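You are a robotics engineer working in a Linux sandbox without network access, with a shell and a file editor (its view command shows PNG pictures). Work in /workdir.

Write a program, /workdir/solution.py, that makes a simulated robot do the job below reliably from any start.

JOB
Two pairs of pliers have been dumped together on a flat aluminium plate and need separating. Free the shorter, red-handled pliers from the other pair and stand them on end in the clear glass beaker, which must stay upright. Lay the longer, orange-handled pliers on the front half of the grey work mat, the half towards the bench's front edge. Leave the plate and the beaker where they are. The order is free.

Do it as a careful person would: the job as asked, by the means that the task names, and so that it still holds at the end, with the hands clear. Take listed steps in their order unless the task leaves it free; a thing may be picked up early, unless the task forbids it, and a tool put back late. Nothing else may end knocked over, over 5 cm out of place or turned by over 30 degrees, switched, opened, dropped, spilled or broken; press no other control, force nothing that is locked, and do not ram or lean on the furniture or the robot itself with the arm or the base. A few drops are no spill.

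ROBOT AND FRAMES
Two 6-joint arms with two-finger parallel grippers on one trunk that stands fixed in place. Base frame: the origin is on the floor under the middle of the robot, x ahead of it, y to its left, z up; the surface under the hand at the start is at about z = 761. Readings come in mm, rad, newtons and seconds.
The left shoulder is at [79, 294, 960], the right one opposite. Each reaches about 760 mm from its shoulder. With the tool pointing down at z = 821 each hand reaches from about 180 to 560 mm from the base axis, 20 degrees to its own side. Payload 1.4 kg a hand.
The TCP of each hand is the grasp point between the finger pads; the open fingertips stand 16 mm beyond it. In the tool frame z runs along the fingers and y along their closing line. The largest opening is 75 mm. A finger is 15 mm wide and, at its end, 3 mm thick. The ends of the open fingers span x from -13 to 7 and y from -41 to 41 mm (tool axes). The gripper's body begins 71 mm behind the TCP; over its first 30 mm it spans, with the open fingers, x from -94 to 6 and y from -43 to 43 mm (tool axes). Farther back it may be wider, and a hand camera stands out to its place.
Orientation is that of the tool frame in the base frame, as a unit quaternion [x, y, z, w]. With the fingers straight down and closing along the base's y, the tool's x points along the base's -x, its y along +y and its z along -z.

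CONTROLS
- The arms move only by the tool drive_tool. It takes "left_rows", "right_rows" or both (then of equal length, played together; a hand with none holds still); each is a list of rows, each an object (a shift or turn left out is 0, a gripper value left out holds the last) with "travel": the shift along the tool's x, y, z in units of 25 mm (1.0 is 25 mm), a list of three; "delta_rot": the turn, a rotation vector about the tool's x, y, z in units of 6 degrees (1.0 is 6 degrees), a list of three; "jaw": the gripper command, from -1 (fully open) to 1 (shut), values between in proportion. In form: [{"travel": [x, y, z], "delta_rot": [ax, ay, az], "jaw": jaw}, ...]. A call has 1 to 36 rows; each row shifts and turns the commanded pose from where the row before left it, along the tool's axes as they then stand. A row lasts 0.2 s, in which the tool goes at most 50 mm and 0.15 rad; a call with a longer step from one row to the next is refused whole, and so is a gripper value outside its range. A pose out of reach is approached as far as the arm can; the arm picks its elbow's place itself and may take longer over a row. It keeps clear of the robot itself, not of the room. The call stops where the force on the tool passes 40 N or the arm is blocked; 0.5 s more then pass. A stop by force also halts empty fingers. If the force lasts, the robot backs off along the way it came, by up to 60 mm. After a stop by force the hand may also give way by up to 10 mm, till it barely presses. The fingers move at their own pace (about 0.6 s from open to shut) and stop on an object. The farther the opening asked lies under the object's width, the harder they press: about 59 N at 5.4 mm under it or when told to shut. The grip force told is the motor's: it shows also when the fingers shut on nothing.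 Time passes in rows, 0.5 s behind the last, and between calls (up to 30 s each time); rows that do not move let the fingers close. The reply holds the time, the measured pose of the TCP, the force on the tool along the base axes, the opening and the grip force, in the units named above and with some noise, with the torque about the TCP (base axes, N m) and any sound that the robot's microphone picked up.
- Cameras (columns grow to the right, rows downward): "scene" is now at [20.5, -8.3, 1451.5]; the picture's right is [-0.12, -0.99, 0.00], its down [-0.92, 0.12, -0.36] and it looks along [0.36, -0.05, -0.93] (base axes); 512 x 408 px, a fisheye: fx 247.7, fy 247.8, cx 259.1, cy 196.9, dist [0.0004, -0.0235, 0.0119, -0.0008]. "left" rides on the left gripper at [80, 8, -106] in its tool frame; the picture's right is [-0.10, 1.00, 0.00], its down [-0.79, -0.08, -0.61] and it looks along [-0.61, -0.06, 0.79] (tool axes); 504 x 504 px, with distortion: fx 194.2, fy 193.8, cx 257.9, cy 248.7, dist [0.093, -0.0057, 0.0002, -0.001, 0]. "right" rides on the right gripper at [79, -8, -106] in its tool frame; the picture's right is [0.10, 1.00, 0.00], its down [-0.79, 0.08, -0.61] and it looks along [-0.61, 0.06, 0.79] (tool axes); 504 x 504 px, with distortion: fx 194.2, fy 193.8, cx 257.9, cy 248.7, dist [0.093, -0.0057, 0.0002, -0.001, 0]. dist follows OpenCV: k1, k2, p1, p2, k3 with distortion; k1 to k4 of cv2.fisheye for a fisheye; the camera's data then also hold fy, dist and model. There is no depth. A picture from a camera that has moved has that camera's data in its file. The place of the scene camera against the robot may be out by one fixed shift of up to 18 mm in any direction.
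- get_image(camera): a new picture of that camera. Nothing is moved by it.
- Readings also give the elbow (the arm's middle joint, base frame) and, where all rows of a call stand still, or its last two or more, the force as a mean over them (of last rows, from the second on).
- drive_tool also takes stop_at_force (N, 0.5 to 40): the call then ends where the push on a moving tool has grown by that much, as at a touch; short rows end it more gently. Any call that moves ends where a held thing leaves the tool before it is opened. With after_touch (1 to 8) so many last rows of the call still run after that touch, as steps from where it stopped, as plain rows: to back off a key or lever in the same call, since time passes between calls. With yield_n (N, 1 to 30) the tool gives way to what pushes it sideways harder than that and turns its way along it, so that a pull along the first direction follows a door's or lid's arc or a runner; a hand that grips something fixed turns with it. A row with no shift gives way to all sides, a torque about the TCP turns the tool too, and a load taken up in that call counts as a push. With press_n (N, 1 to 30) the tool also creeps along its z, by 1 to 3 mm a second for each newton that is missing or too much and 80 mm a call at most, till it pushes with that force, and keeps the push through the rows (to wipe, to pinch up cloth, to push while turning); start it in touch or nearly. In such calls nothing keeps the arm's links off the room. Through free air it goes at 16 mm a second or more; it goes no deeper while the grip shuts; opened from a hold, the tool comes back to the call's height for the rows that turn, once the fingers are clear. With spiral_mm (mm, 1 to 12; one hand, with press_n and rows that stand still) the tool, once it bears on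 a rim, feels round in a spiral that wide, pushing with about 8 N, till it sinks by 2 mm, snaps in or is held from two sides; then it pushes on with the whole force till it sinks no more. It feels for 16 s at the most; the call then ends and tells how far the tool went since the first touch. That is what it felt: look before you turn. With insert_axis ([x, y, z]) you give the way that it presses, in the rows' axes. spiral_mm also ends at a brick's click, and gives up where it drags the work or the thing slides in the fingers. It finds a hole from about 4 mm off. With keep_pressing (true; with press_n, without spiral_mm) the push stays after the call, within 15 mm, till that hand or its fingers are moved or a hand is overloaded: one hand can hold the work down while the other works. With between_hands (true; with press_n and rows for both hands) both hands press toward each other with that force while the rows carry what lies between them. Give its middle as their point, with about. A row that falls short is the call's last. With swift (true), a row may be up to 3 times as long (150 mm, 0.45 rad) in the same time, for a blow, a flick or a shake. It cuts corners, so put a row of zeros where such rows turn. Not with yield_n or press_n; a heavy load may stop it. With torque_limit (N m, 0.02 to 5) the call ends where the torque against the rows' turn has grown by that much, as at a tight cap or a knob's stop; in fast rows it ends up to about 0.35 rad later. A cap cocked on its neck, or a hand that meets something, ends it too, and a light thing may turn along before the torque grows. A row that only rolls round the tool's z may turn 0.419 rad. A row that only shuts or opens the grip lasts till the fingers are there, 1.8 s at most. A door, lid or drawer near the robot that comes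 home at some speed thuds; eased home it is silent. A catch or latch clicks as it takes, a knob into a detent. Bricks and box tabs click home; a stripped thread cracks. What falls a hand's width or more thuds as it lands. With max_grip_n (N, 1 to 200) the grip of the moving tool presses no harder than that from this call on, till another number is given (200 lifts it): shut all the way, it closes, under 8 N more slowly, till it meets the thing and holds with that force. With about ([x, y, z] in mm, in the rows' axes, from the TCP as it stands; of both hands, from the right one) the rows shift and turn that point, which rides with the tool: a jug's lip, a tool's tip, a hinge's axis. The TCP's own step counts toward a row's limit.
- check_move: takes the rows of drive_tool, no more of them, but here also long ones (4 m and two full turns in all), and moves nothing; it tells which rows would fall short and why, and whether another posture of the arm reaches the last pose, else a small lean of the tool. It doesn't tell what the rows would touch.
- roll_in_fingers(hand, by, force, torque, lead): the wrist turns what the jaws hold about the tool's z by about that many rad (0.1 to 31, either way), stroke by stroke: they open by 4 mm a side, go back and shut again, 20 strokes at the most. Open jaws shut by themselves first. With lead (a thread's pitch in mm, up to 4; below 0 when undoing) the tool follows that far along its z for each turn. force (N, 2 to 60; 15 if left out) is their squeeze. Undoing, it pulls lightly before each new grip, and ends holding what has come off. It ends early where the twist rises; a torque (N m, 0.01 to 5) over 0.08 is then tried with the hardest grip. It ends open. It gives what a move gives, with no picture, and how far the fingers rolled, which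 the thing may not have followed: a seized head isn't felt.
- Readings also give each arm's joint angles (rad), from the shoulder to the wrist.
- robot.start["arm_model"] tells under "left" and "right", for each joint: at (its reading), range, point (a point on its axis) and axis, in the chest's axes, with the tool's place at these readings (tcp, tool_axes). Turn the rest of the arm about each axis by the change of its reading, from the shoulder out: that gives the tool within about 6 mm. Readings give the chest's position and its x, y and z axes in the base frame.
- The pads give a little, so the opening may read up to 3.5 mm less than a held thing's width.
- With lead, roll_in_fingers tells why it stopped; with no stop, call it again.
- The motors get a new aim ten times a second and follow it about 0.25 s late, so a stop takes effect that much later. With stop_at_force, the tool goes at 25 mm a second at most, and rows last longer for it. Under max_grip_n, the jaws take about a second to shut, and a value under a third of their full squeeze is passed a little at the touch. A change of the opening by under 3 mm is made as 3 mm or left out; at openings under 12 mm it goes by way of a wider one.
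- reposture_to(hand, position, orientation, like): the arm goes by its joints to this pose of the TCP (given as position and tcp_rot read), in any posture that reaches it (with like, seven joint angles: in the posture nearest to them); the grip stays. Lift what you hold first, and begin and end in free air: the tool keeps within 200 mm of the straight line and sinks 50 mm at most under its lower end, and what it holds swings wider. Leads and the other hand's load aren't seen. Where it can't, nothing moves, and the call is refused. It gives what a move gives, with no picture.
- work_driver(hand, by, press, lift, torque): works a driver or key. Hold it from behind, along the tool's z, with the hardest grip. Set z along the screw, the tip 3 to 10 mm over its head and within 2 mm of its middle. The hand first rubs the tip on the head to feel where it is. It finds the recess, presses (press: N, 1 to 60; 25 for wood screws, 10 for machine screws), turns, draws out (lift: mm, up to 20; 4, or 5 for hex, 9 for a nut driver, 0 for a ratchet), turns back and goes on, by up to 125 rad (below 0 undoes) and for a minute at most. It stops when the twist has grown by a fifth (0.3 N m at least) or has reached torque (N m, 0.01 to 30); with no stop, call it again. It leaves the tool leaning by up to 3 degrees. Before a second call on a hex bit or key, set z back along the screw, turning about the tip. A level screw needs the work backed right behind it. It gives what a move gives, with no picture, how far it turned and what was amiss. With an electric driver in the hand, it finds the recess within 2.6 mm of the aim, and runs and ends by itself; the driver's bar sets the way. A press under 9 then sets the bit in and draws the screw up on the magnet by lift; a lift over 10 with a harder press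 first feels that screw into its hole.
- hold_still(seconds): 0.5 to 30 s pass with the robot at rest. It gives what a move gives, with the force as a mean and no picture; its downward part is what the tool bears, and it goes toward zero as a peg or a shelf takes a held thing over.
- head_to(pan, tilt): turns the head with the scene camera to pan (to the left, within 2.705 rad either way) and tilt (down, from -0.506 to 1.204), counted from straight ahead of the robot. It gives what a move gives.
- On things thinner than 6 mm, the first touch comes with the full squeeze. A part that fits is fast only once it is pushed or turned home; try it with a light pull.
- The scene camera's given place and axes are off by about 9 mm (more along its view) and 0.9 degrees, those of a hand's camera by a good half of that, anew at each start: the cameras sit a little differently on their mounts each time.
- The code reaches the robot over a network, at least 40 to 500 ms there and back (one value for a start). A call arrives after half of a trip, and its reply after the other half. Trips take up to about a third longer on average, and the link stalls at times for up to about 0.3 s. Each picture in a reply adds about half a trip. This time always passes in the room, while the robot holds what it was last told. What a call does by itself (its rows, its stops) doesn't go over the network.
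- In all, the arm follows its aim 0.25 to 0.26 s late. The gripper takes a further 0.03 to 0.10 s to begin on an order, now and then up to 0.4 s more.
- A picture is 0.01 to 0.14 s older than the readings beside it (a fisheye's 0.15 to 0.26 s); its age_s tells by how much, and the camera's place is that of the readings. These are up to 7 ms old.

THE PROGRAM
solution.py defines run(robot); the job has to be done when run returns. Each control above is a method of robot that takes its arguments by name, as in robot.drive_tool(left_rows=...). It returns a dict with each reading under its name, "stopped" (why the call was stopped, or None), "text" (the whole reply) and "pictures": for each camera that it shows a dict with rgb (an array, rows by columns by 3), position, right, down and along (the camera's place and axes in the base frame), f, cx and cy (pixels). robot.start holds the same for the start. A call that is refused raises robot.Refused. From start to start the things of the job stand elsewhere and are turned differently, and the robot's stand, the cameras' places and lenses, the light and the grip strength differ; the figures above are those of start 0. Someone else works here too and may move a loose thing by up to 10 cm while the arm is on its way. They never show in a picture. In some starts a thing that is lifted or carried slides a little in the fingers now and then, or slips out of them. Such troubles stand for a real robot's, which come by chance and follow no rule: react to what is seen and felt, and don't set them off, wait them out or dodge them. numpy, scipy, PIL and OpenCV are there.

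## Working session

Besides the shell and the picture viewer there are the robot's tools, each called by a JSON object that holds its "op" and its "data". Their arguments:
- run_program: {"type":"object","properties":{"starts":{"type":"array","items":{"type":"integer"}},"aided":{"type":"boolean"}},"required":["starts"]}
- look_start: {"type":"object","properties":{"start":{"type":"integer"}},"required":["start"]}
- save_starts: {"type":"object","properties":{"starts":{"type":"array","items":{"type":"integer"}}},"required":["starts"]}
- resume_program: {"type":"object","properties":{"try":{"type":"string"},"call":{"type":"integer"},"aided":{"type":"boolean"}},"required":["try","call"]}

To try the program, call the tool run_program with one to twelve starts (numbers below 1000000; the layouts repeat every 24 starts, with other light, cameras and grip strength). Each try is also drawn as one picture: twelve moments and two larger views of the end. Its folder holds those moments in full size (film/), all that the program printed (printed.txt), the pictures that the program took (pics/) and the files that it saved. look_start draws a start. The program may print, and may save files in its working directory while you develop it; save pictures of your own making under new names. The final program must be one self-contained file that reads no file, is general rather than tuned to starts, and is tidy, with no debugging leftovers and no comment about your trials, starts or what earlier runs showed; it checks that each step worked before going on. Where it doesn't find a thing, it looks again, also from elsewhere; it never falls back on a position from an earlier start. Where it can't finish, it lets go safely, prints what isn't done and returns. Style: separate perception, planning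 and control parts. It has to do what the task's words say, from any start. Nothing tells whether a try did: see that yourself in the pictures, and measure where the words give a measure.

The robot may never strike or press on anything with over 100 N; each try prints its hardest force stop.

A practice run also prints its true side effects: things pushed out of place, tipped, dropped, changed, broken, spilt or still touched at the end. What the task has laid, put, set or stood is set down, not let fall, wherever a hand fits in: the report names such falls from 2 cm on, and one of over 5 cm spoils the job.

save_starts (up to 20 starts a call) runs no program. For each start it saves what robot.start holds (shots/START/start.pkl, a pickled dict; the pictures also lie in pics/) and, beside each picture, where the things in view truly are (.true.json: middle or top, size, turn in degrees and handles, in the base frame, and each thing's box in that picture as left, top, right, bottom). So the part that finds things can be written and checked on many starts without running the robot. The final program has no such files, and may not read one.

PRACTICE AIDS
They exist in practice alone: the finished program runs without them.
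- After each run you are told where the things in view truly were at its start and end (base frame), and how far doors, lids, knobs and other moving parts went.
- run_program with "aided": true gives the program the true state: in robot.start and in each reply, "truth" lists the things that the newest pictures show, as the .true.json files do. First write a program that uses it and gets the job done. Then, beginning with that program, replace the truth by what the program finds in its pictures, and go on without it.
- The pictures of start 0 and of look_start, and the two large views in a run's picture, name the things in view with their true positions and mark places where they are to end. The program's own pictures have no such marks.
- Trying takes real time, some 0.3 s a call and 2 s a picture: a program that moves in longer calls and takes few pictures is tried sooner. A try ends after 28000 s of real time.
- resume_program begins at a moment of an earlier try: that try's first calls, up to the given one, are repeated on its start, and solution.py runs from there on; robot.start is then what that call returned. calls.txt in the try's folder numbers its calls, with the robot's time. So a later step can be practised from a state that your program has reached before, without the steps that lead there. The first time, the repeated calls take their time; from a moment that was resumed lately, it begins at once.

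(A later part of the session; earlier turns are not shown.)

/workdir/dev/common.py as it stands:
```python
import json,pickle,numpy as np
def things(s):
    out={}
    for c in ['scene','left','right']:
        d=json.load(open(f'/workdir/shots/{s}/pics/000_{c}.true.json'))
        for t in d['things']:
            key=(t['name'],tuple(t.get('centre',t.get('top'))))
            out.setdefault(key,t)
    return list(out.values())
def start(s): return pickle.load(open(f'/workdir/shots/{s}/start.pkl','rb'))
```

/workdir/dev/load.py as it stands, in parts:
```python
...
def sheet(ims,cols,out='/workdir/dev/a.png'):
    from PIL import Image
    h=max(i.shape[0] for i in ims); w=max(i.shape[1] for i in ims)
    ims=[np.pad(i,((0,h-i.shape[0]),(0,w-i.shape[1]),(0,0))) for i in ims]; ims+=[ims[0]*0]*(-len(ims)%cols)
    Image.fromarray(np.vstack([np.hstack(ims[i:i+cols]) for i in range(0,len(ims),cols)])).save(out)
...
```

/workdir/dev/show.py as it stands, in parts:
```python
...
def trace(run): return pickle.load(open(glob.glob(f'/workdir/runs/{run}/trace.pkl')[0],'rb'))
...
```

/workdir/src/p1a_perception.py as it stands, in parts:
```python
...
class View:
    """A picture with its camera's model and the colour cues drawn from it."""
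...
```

```bash
cd /workdir; cat src/p3_control.py; cat dev/dbg.py
```

```text
# ============================================================================
# Control
# ============================================================================

class Setback(Exception):
    """A step did not work out; the job goes on from a new look at the bench."""


class Hand:
    """One arm with its gripper and camera.

    `reading` is the tool's pose as the motors tell it, `aim` the pose that the
    arm was last told, and `pose` where the fingers are in the world.
    """

    def __init__(self, robot, side):
        self.robot, self.side = robot, side
        self.arm = Arm(robot.start, side)
        self.note(robot.start)
        self.aim = self.reading
        self.mount = inverse(self.reading) @ View(robot.start["pictures"][side]).pose
        self.offset, self.twist = np.zeros(3), np.eye(4)
        self.finger_shifts = []
        self.load = None
        self.trail = []

    def note(self, reply):
        turn = Rotation.from_quat(reply[f"{self.side}_tcp_rot"]).as_matrix()
        self.reading = frame(reply[f"{self.side}_position"], turn)
        self.opening = reply[f"{self.side}_gripper_width"]

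    @property
    def pose(self):
        return shifted(self.reading, self.offset) @ self.twist

    def tie(self, view, seen, known):
        """Tie the hand and its picture to the world by a thing whose pose is known, if it is seen."""
        if seen is None:
            return False
        correction = known @ inverse(seen.pose)
        pose = correction @ self.pose
        view.pose = correction @ view.pose
        self.offset = pose[:3, 3] - self.reading[:3, 3]
        self.twist = frame(turn=turn_between(self.reading, pose))
        return True

    def look(self):
        """A picture in the world's axes, with the gripper left out."""
        view = View(self.robot.get_image(camera=self.side)["pictures"][self.side])
        self.reading = view.pose @ inverse(self.mount)
        if self.load is None and self.opening > FULL_OPENING - 2 and len(self.finger_shifts) < 5:
            match = find_fingers(view, self.reading, self.opening)
            if match:
                self.finger_shifts.append(carry(inverse(self.reading), match.pose[:3, 3]))
        shift = np.median(self.finger_shifts, axis=0) if self.finger_shifts else np.zeros(3)
        view.pose = self.pose @ frame(-shift) @ self.mount
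        hide_gripper(view, self.pose, self.opening)
        return view

    def drive(self, rows, **options):
        reply = self.robot.drive_tool(**{f"{self.side}_rows": rows}, **options)
        self.note(reply)
        if reply["stopped"] or gap(self.aim, self.reading)[0] > 70:
            self.aim = self.reading
        return reply["stopped"]

    def follow(self, aims, **options):
        """Take the tool through poses as the arm reads them, one a row."""
        for first in range(0, len(aims), 36):
            rows = []
            for aim in aims[first:first + 36]:
                rows.append({"travel": (carry(inverse(self.aim), aim[:3, 3]) / 25).tolist(),
                             "delta_rot": (turn_between(self.aim, aim) / (6 * DEG)).tolist()})
                self.aim = aim
            stopped = self.drive(rows, **options)
            self.check_load()
            if stopped:
                raise Setback(f"the {self.side} arm was stopped: {stopped}")

    def check_load(self):
        if self.load is not None and self.opening < 15:
            name, self.load = self.load.shape.cue, None
            raise Setback(f"the {name} pliers have slipped out of the fingers")

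    def sweep(self, path):
        """Go along a dense path, starting and ending gently."""
        lengths = [max(distance / 30, angle / 0.1) for distance, angle in map(gap, path, path[1:])]
        along = np.r_[0, np.cumsum(lengths)]
        shares = np.linspace(0, 1, int(along[-1] * 1.3) + 3)[1:]
        shares = (shares + shares ** 2 * (3 - 2 * shares)) / 2
        aims, last = [], self.aim
        for index in np.minimum(np.searchsorted(along, shares * along[-1]), len(path) - 1):
            aims += list(line_between(last, path[index], 45, 0.14))
            last = path[index]
        self.twist, self.trail = np.eye(4), []
        self.follow(aims)

    def move(self, goal, tolerance=1.5, step=12.0):
        """Go straight to a pose in the world and make up for the soft joints; tells what is left."""
        wanted = shifted(goal @ inverse(self.twist), -self.offset)
        allowance = gap(self.reading, wanted)[0] + 25
        self.trail.append(self.pose)
        for _ in range(5):
            distance, angle = gap(self.reading, wanted)
            if max(distance, angle / (0.7 * DEG)) < tolerance or distance > allowance:
                break
            allowance -= distance
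            turn = wanted[:3, :3] @ self.reading[:3, :3].T @ self.aim[:3, :3]
            aim = frame(self.aim[:3, 3] + wanted[:3, 3] - self.reading[:3, 3], turn)
            self.follow(line_between(self.aim, aim, step, 0.06))
        return gap(self.reading, wanted)[0]

    def retrace(self):
        """Go back the way that the hand has come since its last long move."""
        for pose in self.trail[::-1]:
            self.move(pose, 8)
        self.trail = []

    def touch_down(self, reach):
        """Sink in small steps till the load is borne from below; tells if it is."""
        self.trail.append(self.pose)
        start = self.reading[2, 3]
        free_lag = start - self.aim[2, 3] + 18  # joint friction holds the arm up at first
        while start - self.reading[2, 3] < reach:
            before = self.reading[2, 3]
            self.follow([shifted(self.aim, -4 * UP)])
            lag = self.reading[2, 3] - self.aim[2, 3]
            if before - self.reading[2, 3] > 2.5:
                free_lag = lag
            if lag > free_lag + 9:
                return True
        return False

    def open(self, opening=FULL_OPENING):
        self.load = None
        if abs(self.opening - opening) > 2:
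            self.drive([{"jaw": max(-1.0, 1 - 2 * opening / FULL_OPENING)}, {}])

    def shut(self):
        self.drive([{"jaw": 1.0}, {}, {}])


class Job:
    """The job's steps; each checks its outcome and raises a Setback if that is amiss."""

    HEAD_POSES = ((0.0, 1.05), (-0.3, 1.15), (0.3, 0.95))
    ROUNDS = 12

    def __init__(self, robot):
        self.robot = robot
        self.hands = [Hand(robot, "left"), Hand(robot, "right")]
        self.scene = self.planner = None

    # -- Looking ---------------------------------------------------------------

    def survey(self):
        """Take the arms out of the way and look at the bench, from elsewhere if need be."""
        for hand in self.hands:
            hand.retrace()
            self.park(hand)
        held = [hand.load.shape for hand in self.hands if hand.load]
        for pan, tilt in self.HEAD_POSES:
            self.robot.head_to(pan=pan, tilt=tilt)
            view = View(self.robot.get_image(camera="scene")["pictures"]["scene"])
            scene = read_scene(view, self.scene and self.scene.mat)
            if scene is None:
                continue
            self.scene, self.planner = scene, Planner(scene)
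            found = [*scene.lying, *held] + [RED] * scene.red_stands
            if scene.rim is not None and RED in found and ORANGE in found:
                return
        if self.scene is None:
            raise Setback("the mat is not to be seen")

    def look(self, hand):
        """A picture of the hand's camera; it also tells anew how a load sits in the fingers."""
        view = hand.look()
        if hand.load is not None:
            held = find_held(view, hand.pose, hand.load)
            if held is None:
                raise Setback("the pliers are not seen between the fingers")
            hand.load = held.at(inverse(hand.pose) @ held.pose)
            hide_pliers(view, held)
        return view

    def tie_to_plate(self, hand, view):
        plate = self.scene.plate
        return plate is not None and hand.tie(view, find_plate(view, plate), plate)

    def tie_to_mat(self, hand, view):
        pivot = level_frame(*hand.pose[:2, 3], MAT_Z)
        return hand.tie(view, find_mat(view, self.scene.mat, pivot), pivot)

    def tie_to_rim(self, hand, reach):
        view = self.look(hand)
        return hand.tie(view, find_rim(view, self.scene.rim, reach), self.scene.rim)

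    def sight(self, hand, pair, reach):
        """A lying pair as the hand's camera sees it."""
        view = self.look(hand)
        if not self.tie_to_plate(hand, view):
            self.tie_to_mat(hand, view)
        seen = find_near(view, pair, reach)
        if seen is None:
            raise Setback(f"the {pair.shape.cue} pliers are not where they were")
        return seen

    # -- Moving ----------------------------------------------------------------

    def travel(self, hand, goal):
        path = self.planner.route(hand, goal)
        if path is None:
            raise Setback(f"the {hand.side} arm has no free way")
        hand.sweep(path)

    def park(self, hand):
        goal = shifted(park_pose(hand.side), hand.offset)
        if gap(hand.pose, goal)[0] < 50:
            return
        if self.planner is None:
            hand.sweep(line_between(hand.reading, goal, 5, 0.02))
        else:
            self.travel(hand, goal)

    # -- Steps -----------------------------------------------------------------

    def pick(self, pliers, sequel):
        """Take up a lying pair with a grip that suits what follows; returns the hand."""
        pair = self.scene.lying.get(pliers)
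        if pair is None:
            raise Setback(f"the {pliers.cue} pliers are not to be seen")
        _, hand, grip = self.planner.pick(self.hands, pair, sequel)
        if hand is None:
            raise Setback(f"no hand can take the {pliers.cue} pliers to their place")
        hand.open()
        self.travel(hand, shifted(pair.pose @ grip, HOVER * UP))
        pair = self.sight(hand, pair, 40)
        for other in self.hands:
            if not other.finger_shifts:
                other.offset = hand.offset
        for height in (40, 16, 0):
            hand.move(shifted(pair.pose @ grip, height * UP), 2.5 if height else 1.5)
            pair = self.sight(hand, pair, 15)
        if hand.move(pair.pose @ grip) > 5:
            raise Setback("the fingers do not get round the handles")
        load = Placed(pliers, inverse(hand.pose) @ pair.pose)
        hand.shut()
        if abs(hand.opening - held_width(load)) > 8:
            hand.open()
            raise Setback(f"the fingers did not shut on the {pliers.cue} handles")
        hand.load = load.at(shifted(load.pose, (0, -load.pose[1, 3], 0)))
        hand.trail = []
        hand.follow(line_between(hand.aim, shifted(hand.aim, 36 * UP), 6, 1))
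        hand.follow(line_between(hand.aim, shifted(hand.aim, (HOVER - 20) * UP), 15, 1))
        self.tie_to_plate(hand, self.look(hand))
        return hand

    def stand(self, hand):
        """Stand the red pliers head down in the beaker."""
        if self.scene.rim is None:
            raise Setback("the beaker is not to be seen")
        rating, (azimuth, side) = self.planner.stand(hand, hand.load)
        if rating <= 0:
            raise Setback("the beaker is out of reach with this grip")
        rim = self.scene.rim
        upright = frame(rim[:3, 3]) @ head_down(azimuth)

        def bring_tip_to(height, tolerance):
            hand.move(shifted(upright, height * UP) @ inverse(hand.load.pose), tolerance)

        self.travel(hand, look_pose(rim, azimuth, side) @ inverse(hand.load.pose))
        if not self.tie_to_rim(hand, 40):
            raise Setback("the beaker is not where it was")
        bring_tip_to(45, 8)
        bring_tip_to(18, 3)
        if not self.tie_to_rim(hand, 18):
            raise Setback("the beaker's rim is not under the pliers")
        bring_tip_to(10, 3)
        bring_tip_to(-18, 3)
        self.tie_to_rim(hand, 9)
        bring_tip_to(-45, 2.5)
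        self.look(hand)
        bring_tip_to(-72, 2.5)
        if not hand.touch_down(32):
            raise Setback("the pliers do not reach the beaker's bottom")
        self.look(hand)
        hand.open()
        self.scene.red_stands = True
        self.planner = Planner(self.scene)
        hand.move(hand.pose @ frame((0, 0, -65)), 12)
        hand.move(shifted(hand.pose, 50 * UP), 12)
        hand.trail = []

    def lay(self, hand, spots):
        """Lay the held pliers flat on the best of these resting places."""
        rating, spot = self.planner.lay(hand, hand.load, spots)
        if rating <= 0:
            raise Setback("no free place is in reach with this grip")
        self.travel(hand, shifted(staged(spot @ inverse(hand.load.pose)), 25 * UP))
        self.tie_to_mat(hand, self.look(hand))
        hand.move(staged(spot @ inverse(hand.load.pose)), 4)
        self.tie_to_mat(hand, self.look(hand))
        hand.move(shifted(spot, SKIM * UP) @ inverse(hand.load.pose), 2.5)
        self.tie_to_mat(hand, self.look(hand))
        hand.move(shifted(spot, 14 * UP) @ inverse(hand.load.pose), 2)
        if not hand.touch_down(28):
            raise Setback("the pliers do not reach the surface")
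        self.tie_to_mat(hand, self.look(hand))
        tool = hand.pose
        hand.open(hand.opening + 12)
        hand.move(shifted(tool, SKIM * UP), 5)
        hand.move(staged(tool), 10)
        hand.trail = []
        self.look(hand)

    # -- The whole job ---------------------------------------------------------

    def undone(self):
        scene = self.scene
        if scene is None:
            return [RED, ORANGE]
        held = [hand.load.shape for hand in self.hands if hand.load]
        done = {RED: scene.red_stands, ORANGE: ORANGE in scene.lying and on_front_half(scene.lying[ORANGE], scene.mat)}
        return held or [pliers for pliers in (RED, ORANGE) if not done[pliers]]

    def advance(self, pliers):
        planner = self.planner
        holder = next((hand for hand in self.hands if hand.load), None)
        if pliers is RED:
            self.stand(holder or self.pick(RED, lambda *choice: planner.stand(*choice)[0]))
        else:
            holder = holder or self.pick(
                ORANGE, lambda hand, load, bar: planner.lay(hand, load, planner.mat_spots, bar)[0])
            self.lay(holder, planner.mat_spots)

    def work(self):
        for _ in range(self.ROUNDS):
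            try:
                self.survey()
                if not self.undone():
                    return
                self.advance(self.undone()[0])
            except Setback as setback:
                print(f"Setback: {setback}.")


def run(robot):
    job = Job(robot)
    job.work()
    print("undone", [p.cue for p in job.undone()])


# ---- development trace (not part of the final file) ----
import pickle as _pk, traceback as _tb
np.set_printoptions(precision=1, suppress=True, linewidth=220)
_LOG=[]; _T=[0.0]; _LAST=[None]
def _ypr(T): return Rotation.from_matrix(T[:3,:3]).as_euler('ZYX',degrees=True)
def _say(*a): print('%5.1f'%_T[0],*a)
def _pl(m): return m and dict(cue=m.shape.cue,pose=m.pose,splay=m.splay,hits=m.hits,visible=m.visible)
def _rec(kind,view,**k): _LOG.append(dict(kind=kind,pic=view._pic,n=view._n,pose=view.pose.copy(),**k))
_vi=View.__init__; _N=[0]
def _vinit(s,p): _vi(s,p); s._pic=p; _N[0]+=1; s._n=_N[0]
View.__init__=_vinit
def _wrap(name,fn):
    o=globals()[name]
    def w(*a,**k):
        r=o(*a,**k); fn(r,*a,**k); return r
    globals()[name]=w
def _wrapm(cls,name,after=None,before=None):
    o=getattr(cls,name)
    def w(*a,**k):
        b=before(*a,**k) if before else None
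        r=o(*a,**k)
        if after: after(r,b,*a,**k)
        return r
    setattr(cls,name,w)
_wrap('best_of',lambda r,*a:_LAST.__setitem__(0,r))
def _q(m): l=m or _LAST[0]; return ('' if m else 'FAILED ')+'%d/%d'%(l.hits,l.visible)
def _held(m,view,tool,load):
    l=m or _LAST[0]; d=inverse(load.pose)@inverse(tool)@l.pose; _rec('held',view,m=_pl(l),tool=tool,load=_pl(load))
    _say('  #%d held'%view._n,_q(m),'change',d[:3,3],_ypr(d),'grip at',(inverse(l.pose)@tool)[:3,3],'splay %.1f'%(l.splay/DEG))
_wrap('find_held',_held)
def _rim(m,view,rim,reach,*a):
    l=m or _LAST[0]; _rec('rim',view,m=_pl(l),rim=rim,reach=reach); _say('  #%d rim'%view._n,_q(m),l.pose[:3,3]-rim[:3,3],_ypr(inverse(rim)@l.pose))
_wrap('find_rim',_rim)
_wrap('find_plate',lambda m,v,p:(_rec('plate',v,m=_pl(m or _LAST[0]),plate=p),m or _say('  #%d plate'%v._n,_q(m))))
_wrap('find_mat',lambda m,v,mat,pv:(_rec('mat',v,seen=(m or _LAST[0]).pose@inverse(pv)@mat,mat=mat,pivot=pv),_say('  #%d mat'%v._n,_q(m))))
def _near(m,v,pair,reach):
    l=m or _LAST[0]; _rec('near',v,m=_pl(l),pair=_pl(pair),reach=reach); _say('  #%d near'%v._n,_q(m),l.pose[:3,3],_ypr(l.pose),'splay %.1f'%(l.splay/DEG))
_wrap('find_near',_near)
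_wrap('find_standing',lambda m,v,rim:(_rec('standing',v,m=_pl(m)),m.hits>20 and _say('  standing',_q(m),'tip',carry(m.pose,(122,0,0))-rim[:3,3],'splay %.1f'%(m.splay/DEG))))
def _scene(sc,view,*a,**k):
    _rec('scene',view,scene=sc and dict(mat=sc.mat,plate=sc.plate,rim=sc.rim,stands=sc.red_stands,lying=[_pl(v) for v in sc.lying.values()]))
    if sc is None: return _say('scene None')
    _say('#%d SCENE plate'%view._n,None if sc.plate is None else sc.plate[:2,3],'rim',None if sc.rim is None else sc.rim[:2,3],'stands',sc.red_stands,{k.cue:np.r_[v.pose[:3,3],_ypr(v.pose)[0],v.splay/DEG,v.hits].round().astype(int).tolist() for k,v in sc.lying.items()})
_wrap('read_scene',_scene)
_wrapm(Hand,'look',lambda v,b,h:_rec('look',v,tool=h.pose,reading=h.reading,aim=h.aim,opening=h.opening,side=h.side,shifts=list(h.finger_shifts),load=_pl(h.load)))
_wrapm(Hand,'tie',lambda r,b,h,v,*a:r and (_rec('tie',v,offset=h.offset,twist=h.twist),_say('  #%d tie'%v._n,'d',h.pose[:3,3]-b[:3,3],'offset',h.offset,'twist',np.degrees(turn_between(np.eye(4),h.twist)))),lambda h,*a:h.pose)
_wrapm(Hand,'move',lambda r,b,h,g,*a,**k:_say('  move to',g[:3,3],'left',h.pose[:3,3]-g[:3,3],'%.1fdeg'%np.degrees(gap(h.pose,g)[1]),'lag',h.reading[:3,3]-h.aim[:3,3]))
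_wrapm(Hand,'sweep',lambda r,b,h,*a,**k:_say('  sweep',h.side,h.reading[:3,3],'lag',h.reading[:3,3]-h.aim[:3,3],'%.1fdeg'%np.degrees(gap(h.aim,h.reading)[1])))
_wrapm(Hand,'touch_down',lambda r,b,h,*a:_say('  touch',r,'lowest z',h.load.at(h.pose@h.load.pose).footprint[:,2].min().round(1),'ypr',_ypr(h.pose@h.load.pose),'lag',h.reading[:3,3]-h.aim[:3,3]))
_wrapm(Hand,'shut',lambda r,b,h:_say('  shut',h.opening,'fingers',len(h.finger_shifts),h.finger_shifts and np.median(h.finger_shifts,0)))
_wrapm(Planner,'pick',lambda r,b,p,hs,pl,*a:_say('PICK',pl.shape.cue,'%.2f'%r[0],r[1] and (r[1].side,round(r[2][0,3]),int(np.sign(r[2][0,0])),round(np.degrees(np.arcsin(r[2][0,2]))))))
_wrapm(Job,'stand',before=lambda j,h,*a:j.scene.rim is not None and _say('STAND',[np.round(x,2).tolist() for x in j.planner.stand(h,h.load)]))
def _lay(j,h,spots,*a):
    r,s=j.planner.lay(h,h.load,spots); _say('LAY %.2f'%r,s is not None and (carry(s,(41,0,0)),_ypr(s)[0].round()))
_wrapm(Job,'lay',before=_lay)
class _Spy:
    def __init__(s,r): s._r=r
    def __getattr__(s,n):
        a=getattr(s._r,n)
        if n in('start','Refused'): return a
        def f(**k):
            r=a(**k); _T[0]=r.get('time',_T[0]); t=r.get('text','')
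            if r.get('stopped') or 'short' in t or 'sound' in t.lower() or 'heard' in t.lower(): _say('  !!',n,r.get('stopped'),'|',[l[:200] for l in t.split('\n') if 'short' in l or 'sound' in l.lower() or 'heard' in l.lower()][:3])
            if 'truth' in r and n=='get_image': _LOG.append(dict(kind='truth',n=_N[0]+1,truth=r['truth']))
            return r
        return f
_run=run
def run(robot):
    try: _run(_Spy(robot))
    except Exception: print(_tb.format_exc())
    finally: _pk.dump(dict(start=robot.start,log=_LOG),open('trace.pkl','wb'))
```

```bash
cd /workdir; ls runs/009_start0 runs/009_start0/film; head -90 runs/009_start0/printed.txt; cat dev/load.py dev/show.py
```

```text
runs/009_start0:
calls.txt
film
film.png
pics
printed.txt
solution.py
trace.pkl

runs/009_start0/film:
00_0s.png
01_42s.png
02_65s.png
03_100s.png
04_114s.png
05_134s.png
06_162s.png
07_201s.png
08_227s.png
09_269s.png
10_289s.png
11_303s.png
  3.1   sweep left [ 258.7  411.7 1031.8] lag [ 3.7  1.7 -3.2] 1.4deg
  7.1   sweep right [ 254.5 -408.1 1033.4] lag [-0.5  1.9 -1.6] 0.3deg
  8.4 #3 SCENE plate [312.6  89.8] rim [ 340.1 -180.4] stands False {'orange': [315, 130, 777, -91, 0, 81], 'red': [324, 130, 789, -93, 1, 92]}
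  8.4 PICK red 1.06 ('left', 6, 1, 30)
 16.4   sweep left [325.7 126.3 905.2] lag [2.6 2.1 2. ] 0.7deg
 16.4   #4 tie d [-2.3 17.  -3.6] offset [-2.3 17.  -3.6] twist [-4.8 -1.  -1.2]
 16.4   #4 near 94/94 [322.1 130.  786.9] [-92.8  -2.8   3.4] splay 0.2
 21.1   move to [321.  124.3 841.6] left [-1.4 -0.6 -0.8] 0.3deg lag [-0.   0.8 -1.8]
 21.1   #5 tie d [ 0.4 -1.  -2.9] offset [-1.9 15.9 -6.5] twist [-5.  -2.  -1.3]
 21.1   #5 near 92/94 [322.5 129.4 789. ] [-93.1  -2.    7.6] splay 0.2
 24.1   move to [320.3 123.6 819.4] left [-0.6 -0.8 -0.1] 0.2deg lag [ 2.5 -0.7  4.1]
 24.1   #6 tie d [ 0.3  1.3 -0.8] offset [-1.6 17.3 -7.3] twist [-4.9 -1.6 -1.3]
 24.1   #6 near 92/94 [322.2 129.9 789.4] [-93.   -2.3   9.7] splay 0.1
 26.0   move to [319.5 124.2 803.8] left [-0.8  0.3 -0.7] 0.2deg lag [1.1 0.1 2.1]
 26.0   #7 tie d [ 0.1  0.1 -0.8] offset [-1.5 17.4 -8.1] twist [-4.8 -1.5 -1.3]
 26.0   #7 near 91/94 [322.2 130.2 789.4] [-93.3  -3.2   9.8] splay 0.1
 27.7   move to [319.4 124.8 803.8] left [-0.2 -0.3 -0.4] 0.3deg lag [-0.1  0.4  1. ]
 30.2   shut 52.6 fingers 4 [ 5.  -1.1 -4.2]
 34.1   #8 held 58/65 change [0.6 0.3 3.3] [ 0.1  1.4 -8.1] grip at [ 5.8 -1.8 10.6] splay -0.0
 34.1   #8 tie d [-0.3 -2.3 -4.2] offset [ -1.8  15.1 -12.3] twist [-5.8 -1.6 -1.6]
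 34.1 STAND [1.08, [-0.65, 1.0]]
 41.8   sweep left [ 323.8  -87.5 1014.8] lag [-2.   5.  -6.8] 1.6deg
 41.8   #9 held 52/64 change [ 0.8 -0.1 -1.2] [ 1.5  3.8 -0.3] grip at [ 4.2 -1.9 12.1] splay 0.2
 41.8   #9 rim 25/36 [  4.3 -16.8  21.9] [ 0.  -0.7 -2.2]
 41.8   #9 tie d [ -2.8  11.8 -16.9] offset [ -4.6  27.  -29.2] twist [-1.   2.1  0.5]
 46.1   move to [ 331.7 -171.5 1017.3] left [ 0.7 -0.5 -1.6] 0.4deg lag [ -1.7   8.3 -15.4]
 50.5   move to [ 331.7 -171.5  990.3] left [-1.5 -0.4  0.8] 0.3deg lag [ -0.8   3.7 -24.6]
 50.5   #10 held 57/65 change [-0.5 -0.1 -0.1] [-0.3 -2.3 -1.6] grip at [ 5.2 -2.1 12. ] splay 0.1
 50.5   #10 rim 35/35 [ -2.2 -11.1   0.9] [ 0.1 -2.2 -4.4]
 50.5   #10 tie d [7.5 0.5 0.3] offset [  2.8  27.5 -28.9] twist [-1.7  6.8  1.7]
 53.5   move to [ 331.9 -171.4  981.3] left [-1.  -0.8 -1.3] 0.4deg lag [ -0.1   4.6 -27.9]
 57.7   move to [ 331.9 -171.4  953.3] left [ 0.2 -0.8  0.3] 0.1deg lag [ -3.5   8.  -16.1]
 57.7   #11 held 59/65 change [ 0.2 -0.2  0.8] [ 0.2  1.5 -0.1] grip at [ 4.7 -1.9 11.3] splay -0.0
 57.7   #11 rim 48/56 [-0.3  0.8  1.3] [ 0.  -0.4 -1.1]
 57.7   #11 tie d [ 1.  -2.7 -1.2] offset [  3.8  24.7 -30. ] twist [-2.   7.9  2.1]
 60.5   move to [ 332.3 -172.   926.8] left [ 0.8 -0.3  1.2] 0.3deg lag [ -2.4   5.9 -10.4]
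 60.5   #12 held 59/65 change [-0.7 -0.1  0.5] [-0.5 -1.4 -0.2] grip at [ 5.6 -1.8 10.6] splay 0.0
 62.2   move to [ 332.8 -172.5  898.9] left [ 0.3  1.4 -0.5] 0.6deg lag [-2.7  6.  -9.9]
 69.8   touch True lowest z 762.6 ypr [-74.9  88.4 142.1] lag [-0.6  2.7  2.5]
 69.8   #13 held 46/65 change [-1.6  0.3 -1.2] [-0.7 -3.   0.9] grip at [ 7.8 -1.8 11.5] splay 0.1
 73.7   move to [ 298.8 -135.7  913.4] left [ 3.4 -0.6 -7.3] 0.3deg lag [ 4.4 -0.7 -2.8]
 75.5   move to [ 302.2 -136.4  956.1] left [-2.4  2.4 -5.9] 0.9deg lag [ 2.   1.7 -8.7]
 86.0   sweep left [ 262.1  415.6 1036.2] lag [7.1 5.6 1.2] 2.5deg
 87.2 #14 SCENE plate [313.   89.8] rim [ 405.7 -448.5] stands False {'orange': [321, 130, 777, -91, 0, 94]}
 93.8 #15 SCENE plate [313.3  90. ] rim [ 403.7 -449.8] stands False {'orange': [321, 130, 777, -91, 0, 94]}
100.4 #16 SCENE plate [313.3  89.6] rim [ 408.  -446.7] stands False {'orange': [321, 130, 777, -91, 0, 94]}
Setback: the red pliers are not to be seen.
107.5 #17 SCENE plate [313.6  90.1] rim [ 405.6 -447.5] stands False {'orange': [321, 130, 777, -91, 0, 93]}
114.1 #18 SCENE plate [313.3  89.9] rim [ 403.6 -449.8] stands False {'orange': [321, 130, 777, -91, 0, 94]}
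121.3 #19 SCENE plate [313.4  89.5] rim [ 407.7 -445.6] stands False {'orange': [321, 130, 777, -91, 0, 94]}
Setback: the red pliers are not to be seen.
128.2 #20 SCENE plate [313.7  90.2] rim [ 405.7 -448. ] stands False {'orange': [321, 130, 777, -91, 0, 93]}
134.2 #21 SCENE plate [313.4  89.7] rim [ 403.7 -449.5] stands False {'orange': [321, 130, 777, -91, 0, 94]}
141.4 #22 SCENE plate [313.3  89.9] rim [ 407.9 -446.7] stands False {'orange': [321, 130, 777, -91, 0, 94]}
Setback: the red pliers are not to be seen.
148.3 #23 SCENE plate [313.4  90. ] rim [ 406.2 -449.5] stands False {'orange': [321, 131, 777, -91, 0, 93]}
155.3 #24 SCENE plate [313.3  89.9] rim [ 403.7 -449.7] stands False {'orange': [321, 130, 777, -91, 0, 94]}
161.6 #25 SCENE plate [313.3  89.9] rim [ 407.7 -446.5] stands False {'orange': [321, 130, 777, -91, 0, 94]}
Setback: the red pliers are not to be seen.
168.6 #26 SCENE plate [313.4  89.9] rim [ 406.1 -448.8] stands False {'orange': [321, 130, 777, -91, 0, 94]}
174.6 #27 SCENE plate [313.4  89.7] rim [ 403.4 -449.1] stands False {'orange': [321, 130, 777, -91, 0, 94]}
181.6 #28 SCENE plate [313.4  89.5] rim [ 407.7 -446. ] stands False {'orange': [321, 130, 777, -91, 0, 94]}
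Setback: the red pliers are not to be seen.
188.1 #29 SCENE plate [313.5  89.7] rim [ 405.8 -447.4] stands False {'orange': [321, 130, 777, -91, 0, 94]}
194.2 #30 SCENE plate [313.3  89.6] rim [ 403.4 -449.2] stands False {'orange': [321, 130, 777, -91, 0, 94]}
200.8 #31 SCENE plate [313.5  89.2] rim [ 407.6 -445.3] stands False {'orange': [321, 129, 777, -91, 0, 94]}
Setback: the red pliers are not to be seen.
206.9 #32 SCENE plate [313.4  89.9] rim [ 406.1 -447.8] stands False {'orange': [321, 130, 777, -91, 0, 94]}
213.9 #33 SCENE plate [313.4  89.9] rim [ 403.4 -449.6] stands False {'orange': [321, 130, 777, -91, 0, 94]}
220.6 #34 SCENE plate [313.4  89.9] rim [ 407.8 -446.4] stands False {'orange': [321, 131, 777, -91, 0, 94]}
Setback: the red pliers are not to be seen.
226.8 #35 SCENE plate [313.6  89.5] rim [ 405.8 -447.9] stands False {'orange': [321, 130, 777, -91, 0, 93]}
233.6 #36 SCENE plate [313.3  89.9] rim [ 403.6 -449.5] stands False {'orange': [321, 130, 777, -91, 0, 94]}
240.4 #37 SCENE plate [313.4  89.7] rim [ 407.9 -446.9] stands False {'orange': [321, 130, 777, -91, 0, 94]}
Setback: the red pliers are not to be seen.
247.4 #38 SCENE plate [313.5  89.9] rim [ 406.  -447.8] stands False {'orange': [321, 130, 777, -91, 0, 94]}
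254.6 #39 SCENE plate [313.3  89.9] rim [ 403.8 -450.5] stands False {'orange': [321, 130, 777, -90, 0, 94]}
261.9 #40 SCENE plate [313.3  89.6] rim [ 407.8 -446.6] stands False {'orange': [321, 130, 777, -91, 0, 94]}
Setback: the red pliers are not to be seen.
268.8 #41 SCENE plate [313.4  90.2] rim [ 406.  -448.8] stands False {'orange': [321, 131, 777, -91, 0, 94]}
275.4 #42 SCENE plate [313.3  89.7] rim [ 403.4 -449.2] stands False {'orange': [321, 130, 777, -91, 0, 94]}
282.0 #43 SCENE plate [313.4  89.9] rim [ 407.7 -446.9] stands False {'orange': [321, 130, 777, -91, 0, 94]}
Setback: the red pliers are not to be seen.
288.6 #44 SCENE plate [313.4  89.7] rim [ 406.1 -447.9] stands False {'orange': [321, 130, 777, -91, 0, 94]}
295.3 #45 SCENE plate [313.3  90. ] rim [ 403.8 -450. ] stands False {'orange': [321, 130, 777, -91, 0, 94]}
302.4 #46 SCENE plate [313.4  89.7] rim [ 407.8 -446.5] stands False {'orange': [321, 130, 777, -91, 0, 93]}
Setback: the red pliers are not to be seen.
undone ['red', 'orange']
import pickle,glob,numpy as np
np.set_printoptions(precision=1,suppress=True,linewidth=200)
exec(''.join(open(f).read() for f in sorted(glob.glob('/workdir/src/p*.py'))))
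def truth(r):
    t=r['truth']; return {x['name']:x for x in (t['things'] if isinstance(t,dict) else t)}
def toolpose(r,h): return frame(r[h+'_position'],Rotation.from_quat(r[h+'_tcp_rot']).as_matrix())
def logs(pat): 
    for f in sorted(glob.glob(f'/workdir/runs/{pat}/log.pkl')): yield f.split('/')[-2],pickle.load(open(f,'rb'))
def draw(v,items,zoom=1,box=None):
    im=v.rgb if box is None else v.rgb[box[1]:box[3],box[0]:box[2]]; o=np.array(box[:2] if box else (0,0))
    im=cv2.resize(im,None,fx=zoom,fy=zoom,interpolation=cv2.INTER_CUBIC)
    for sh,pose in items:
        for p in (v.project(carry(pose,sh.outline(carry(inverse(pose),v.eye))[0]))-o+.5)*zoom-.5: cv2.circle(im,tuple(int(a) for a in np.round(p)),0 if zoom<2 else 1,(0,255,0),-1)
    return im
def sheet(ims,cols,out='/workdir/dev/a.png'):
    from PIL import Image
    h=max(i.shape[0] for i in ims); w=max(i.shape[1] for i in ims)
    ims=[np.pad(i,((0,h-i.shape[0]),(0,w-i.shape[1]),(0,0))) for i in ims]; ims+=[ims[0]*0]*(-len(ims)%cols)
    Image.fromarray(np.vstack([np.hstack(ims[i:i+cols]) for i in range(0,len(ims),cols)])).save(out)
def ypr(T): return Rotation.from_matrix(T[:3,:3]).as_euler('ZYX',degrees=True)
from common import things
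def beaker_xy(s):
    T={t['name']:t for t in things(s%24)}
    return np.array(T['beaker']['top'][:2]) if 'beaker' in T else np.array(T['lab beaker']['centre'][:2]) if 'lab beaker' in T else np.array([np.nan]*2)
def plate_c(s): return np.array([t for t in things(s%24) if t['name'].startswith('alum')][0]['centre'])
def num(n): return int(n.split('start')[1])
# show.py RUN n1,n2,.. [cols] [zoom] [box]
from load import *
import sys
def trace(run): return pickle.load(open(glob.glob(f'/workdir/runs/{run}/trace.pkl')[0],'rb'))
SH={'red':RED,'orange':ORANGE,'line':RIM,'grey':PLATE}
def PL(d): return d and Placed(SH[d['cue']],d['pose'],d['splay'],d['hits'],d['visible'])
def overlay(L,n,zoom=1,box=None):
    E=[e for e in L if e['n']==n and 'pic' in e]; v=View(E[0]['pic']); o=np.array(box[:2] if box else (0,0))
    im=v.rgb if box is None else v.rgb[box[1]:box[3],box[0]:box[2]]; im=cv2.resize(im,None,fx=zoom,fy=zoom,interpolation=cv2.INTER_CUBIC if zoom>1 else cv2.INTER_AREA)
    for e in E:
        v.pose=e['pose']; it=[]
        if 'm' in e and (e['kind']!='standing' or e['m']['hits']>30): it=[(PL(e['m']),(255,0,255) if e['kind']=='plate' else (0,255,0))]
        if e['kind']=='look': it=[(Placed(Outline.fingertips(e['opening']),e['tool']),(0,255,255))]
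        if e['kind']=='mat': it=[(Placed(MAT,e['seen']),(255,0,255))]
        if e['kind']=='scene' and e['scene']:
            s=e['scene']; it=[(p,(0,255,0)) for p in[Placed(MAT,s['mat']),Placed(PLATE,s['plate']),Placed(RIM,s['rim'])]+[PL(p) for p in s['lying']] if p.pose is not None]
        for m,col in it:
            for p in (v.project(carry(m.pose,m.shape.splayed(m.shape.outline(carry(inverse(m.pose),v.eye))[0],m.splay)))-o+.5)*zoom-.5: cv2.circle(im,tuple(int(a) for a in np.round(p)),1 if zoom>=.8 and not v.fisheye else 0,col,-1)
    cv2.putText(im,str(n),(4,16),0,.6,(255,255,0),2); return im
if __name__=='__main__':
    a=sys.argv; L=trace(a[1])['log']; box=tuple(map(int,a[5].split(','))) if len(a)>5 else None
    sheet([overlay(L,int(n),float(a[4]) if len(a)>4 else 1,box) for n in a[2].split(',')],int(a[3]) if len(a)>3 else 4)
```

```bash
cd /workdir/dev; python show.py 009_start0 3,14,15,16 2 2 130,60,500,330 && echo ok
```

```text
ok
```

View /workdir/dev/a.png

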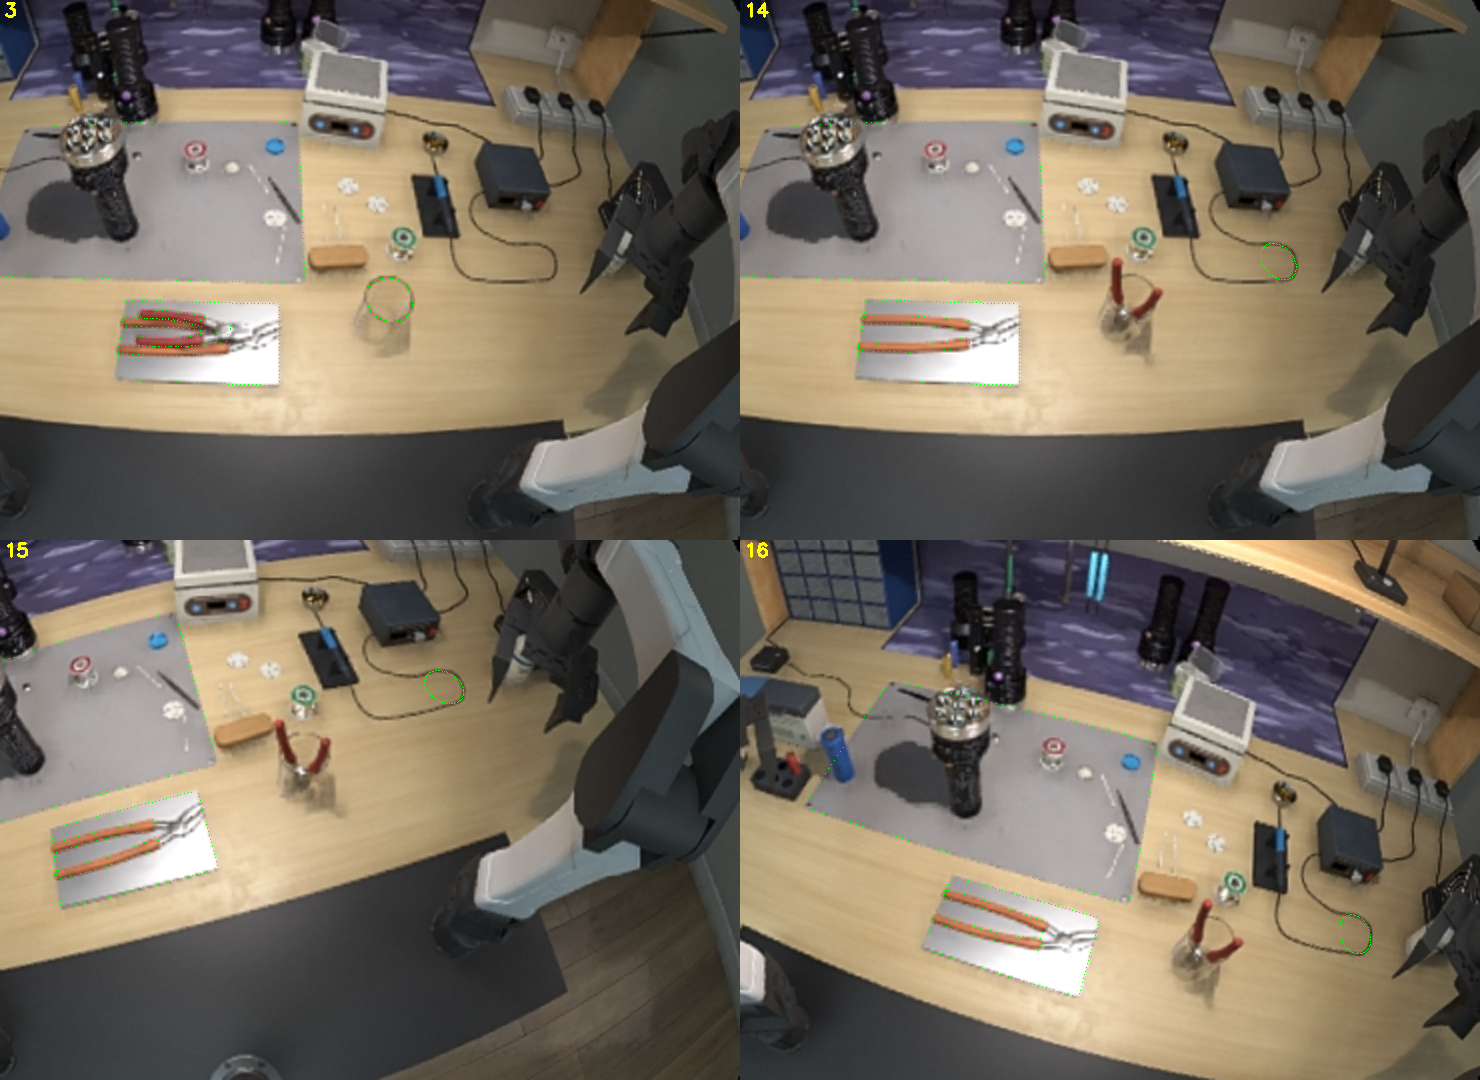

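```bash
cd /workdir/dev; cat > t20.py <<'E'
from show import *
L=trace('009_start0')['log']
ims=[];ims2=[]
for n,box in((3,(290,175,370,255)),(14,(290,175,370,255)),(15,(245,140,325,220)),(16,(320,225,400,305))):
    E=[e for e in L if e['n']==n and 'pic' in e]; v=View(E[0]['pic'])
    c=lambda im:cv2.resize(im[box[1]:box[3],box[0]:box[2]],None,fx=4,fy=4,interpolation=cv2.INTER_CUBIC)
    ims.append(c(v.rgb))
    k=cv2.getStructuringElement(cv2.MORPH_ELLIPSE,(5,5)); d=cv2.morphologyEx(v.light,cv2.MORPH_BLACKHAT,k)
    ims2.append(c(np.dstack([np.clip(d*600,0,255)]*3).astype(np.uint8)))
    print(n,'cable depth',d[170:205,360:410].max(),d[box[1]:box[3],box[0]:box[2]].max())
sheet(ims+ims2,4)
E
python t20.py
```

```text
3 cable depth 0.45369816 0.5928097
14 cable depth 0.45407677 0.7337923
15 cable depth 0.07983637 0.8450403
16 cable depth 0.9203167 0.9106171
```

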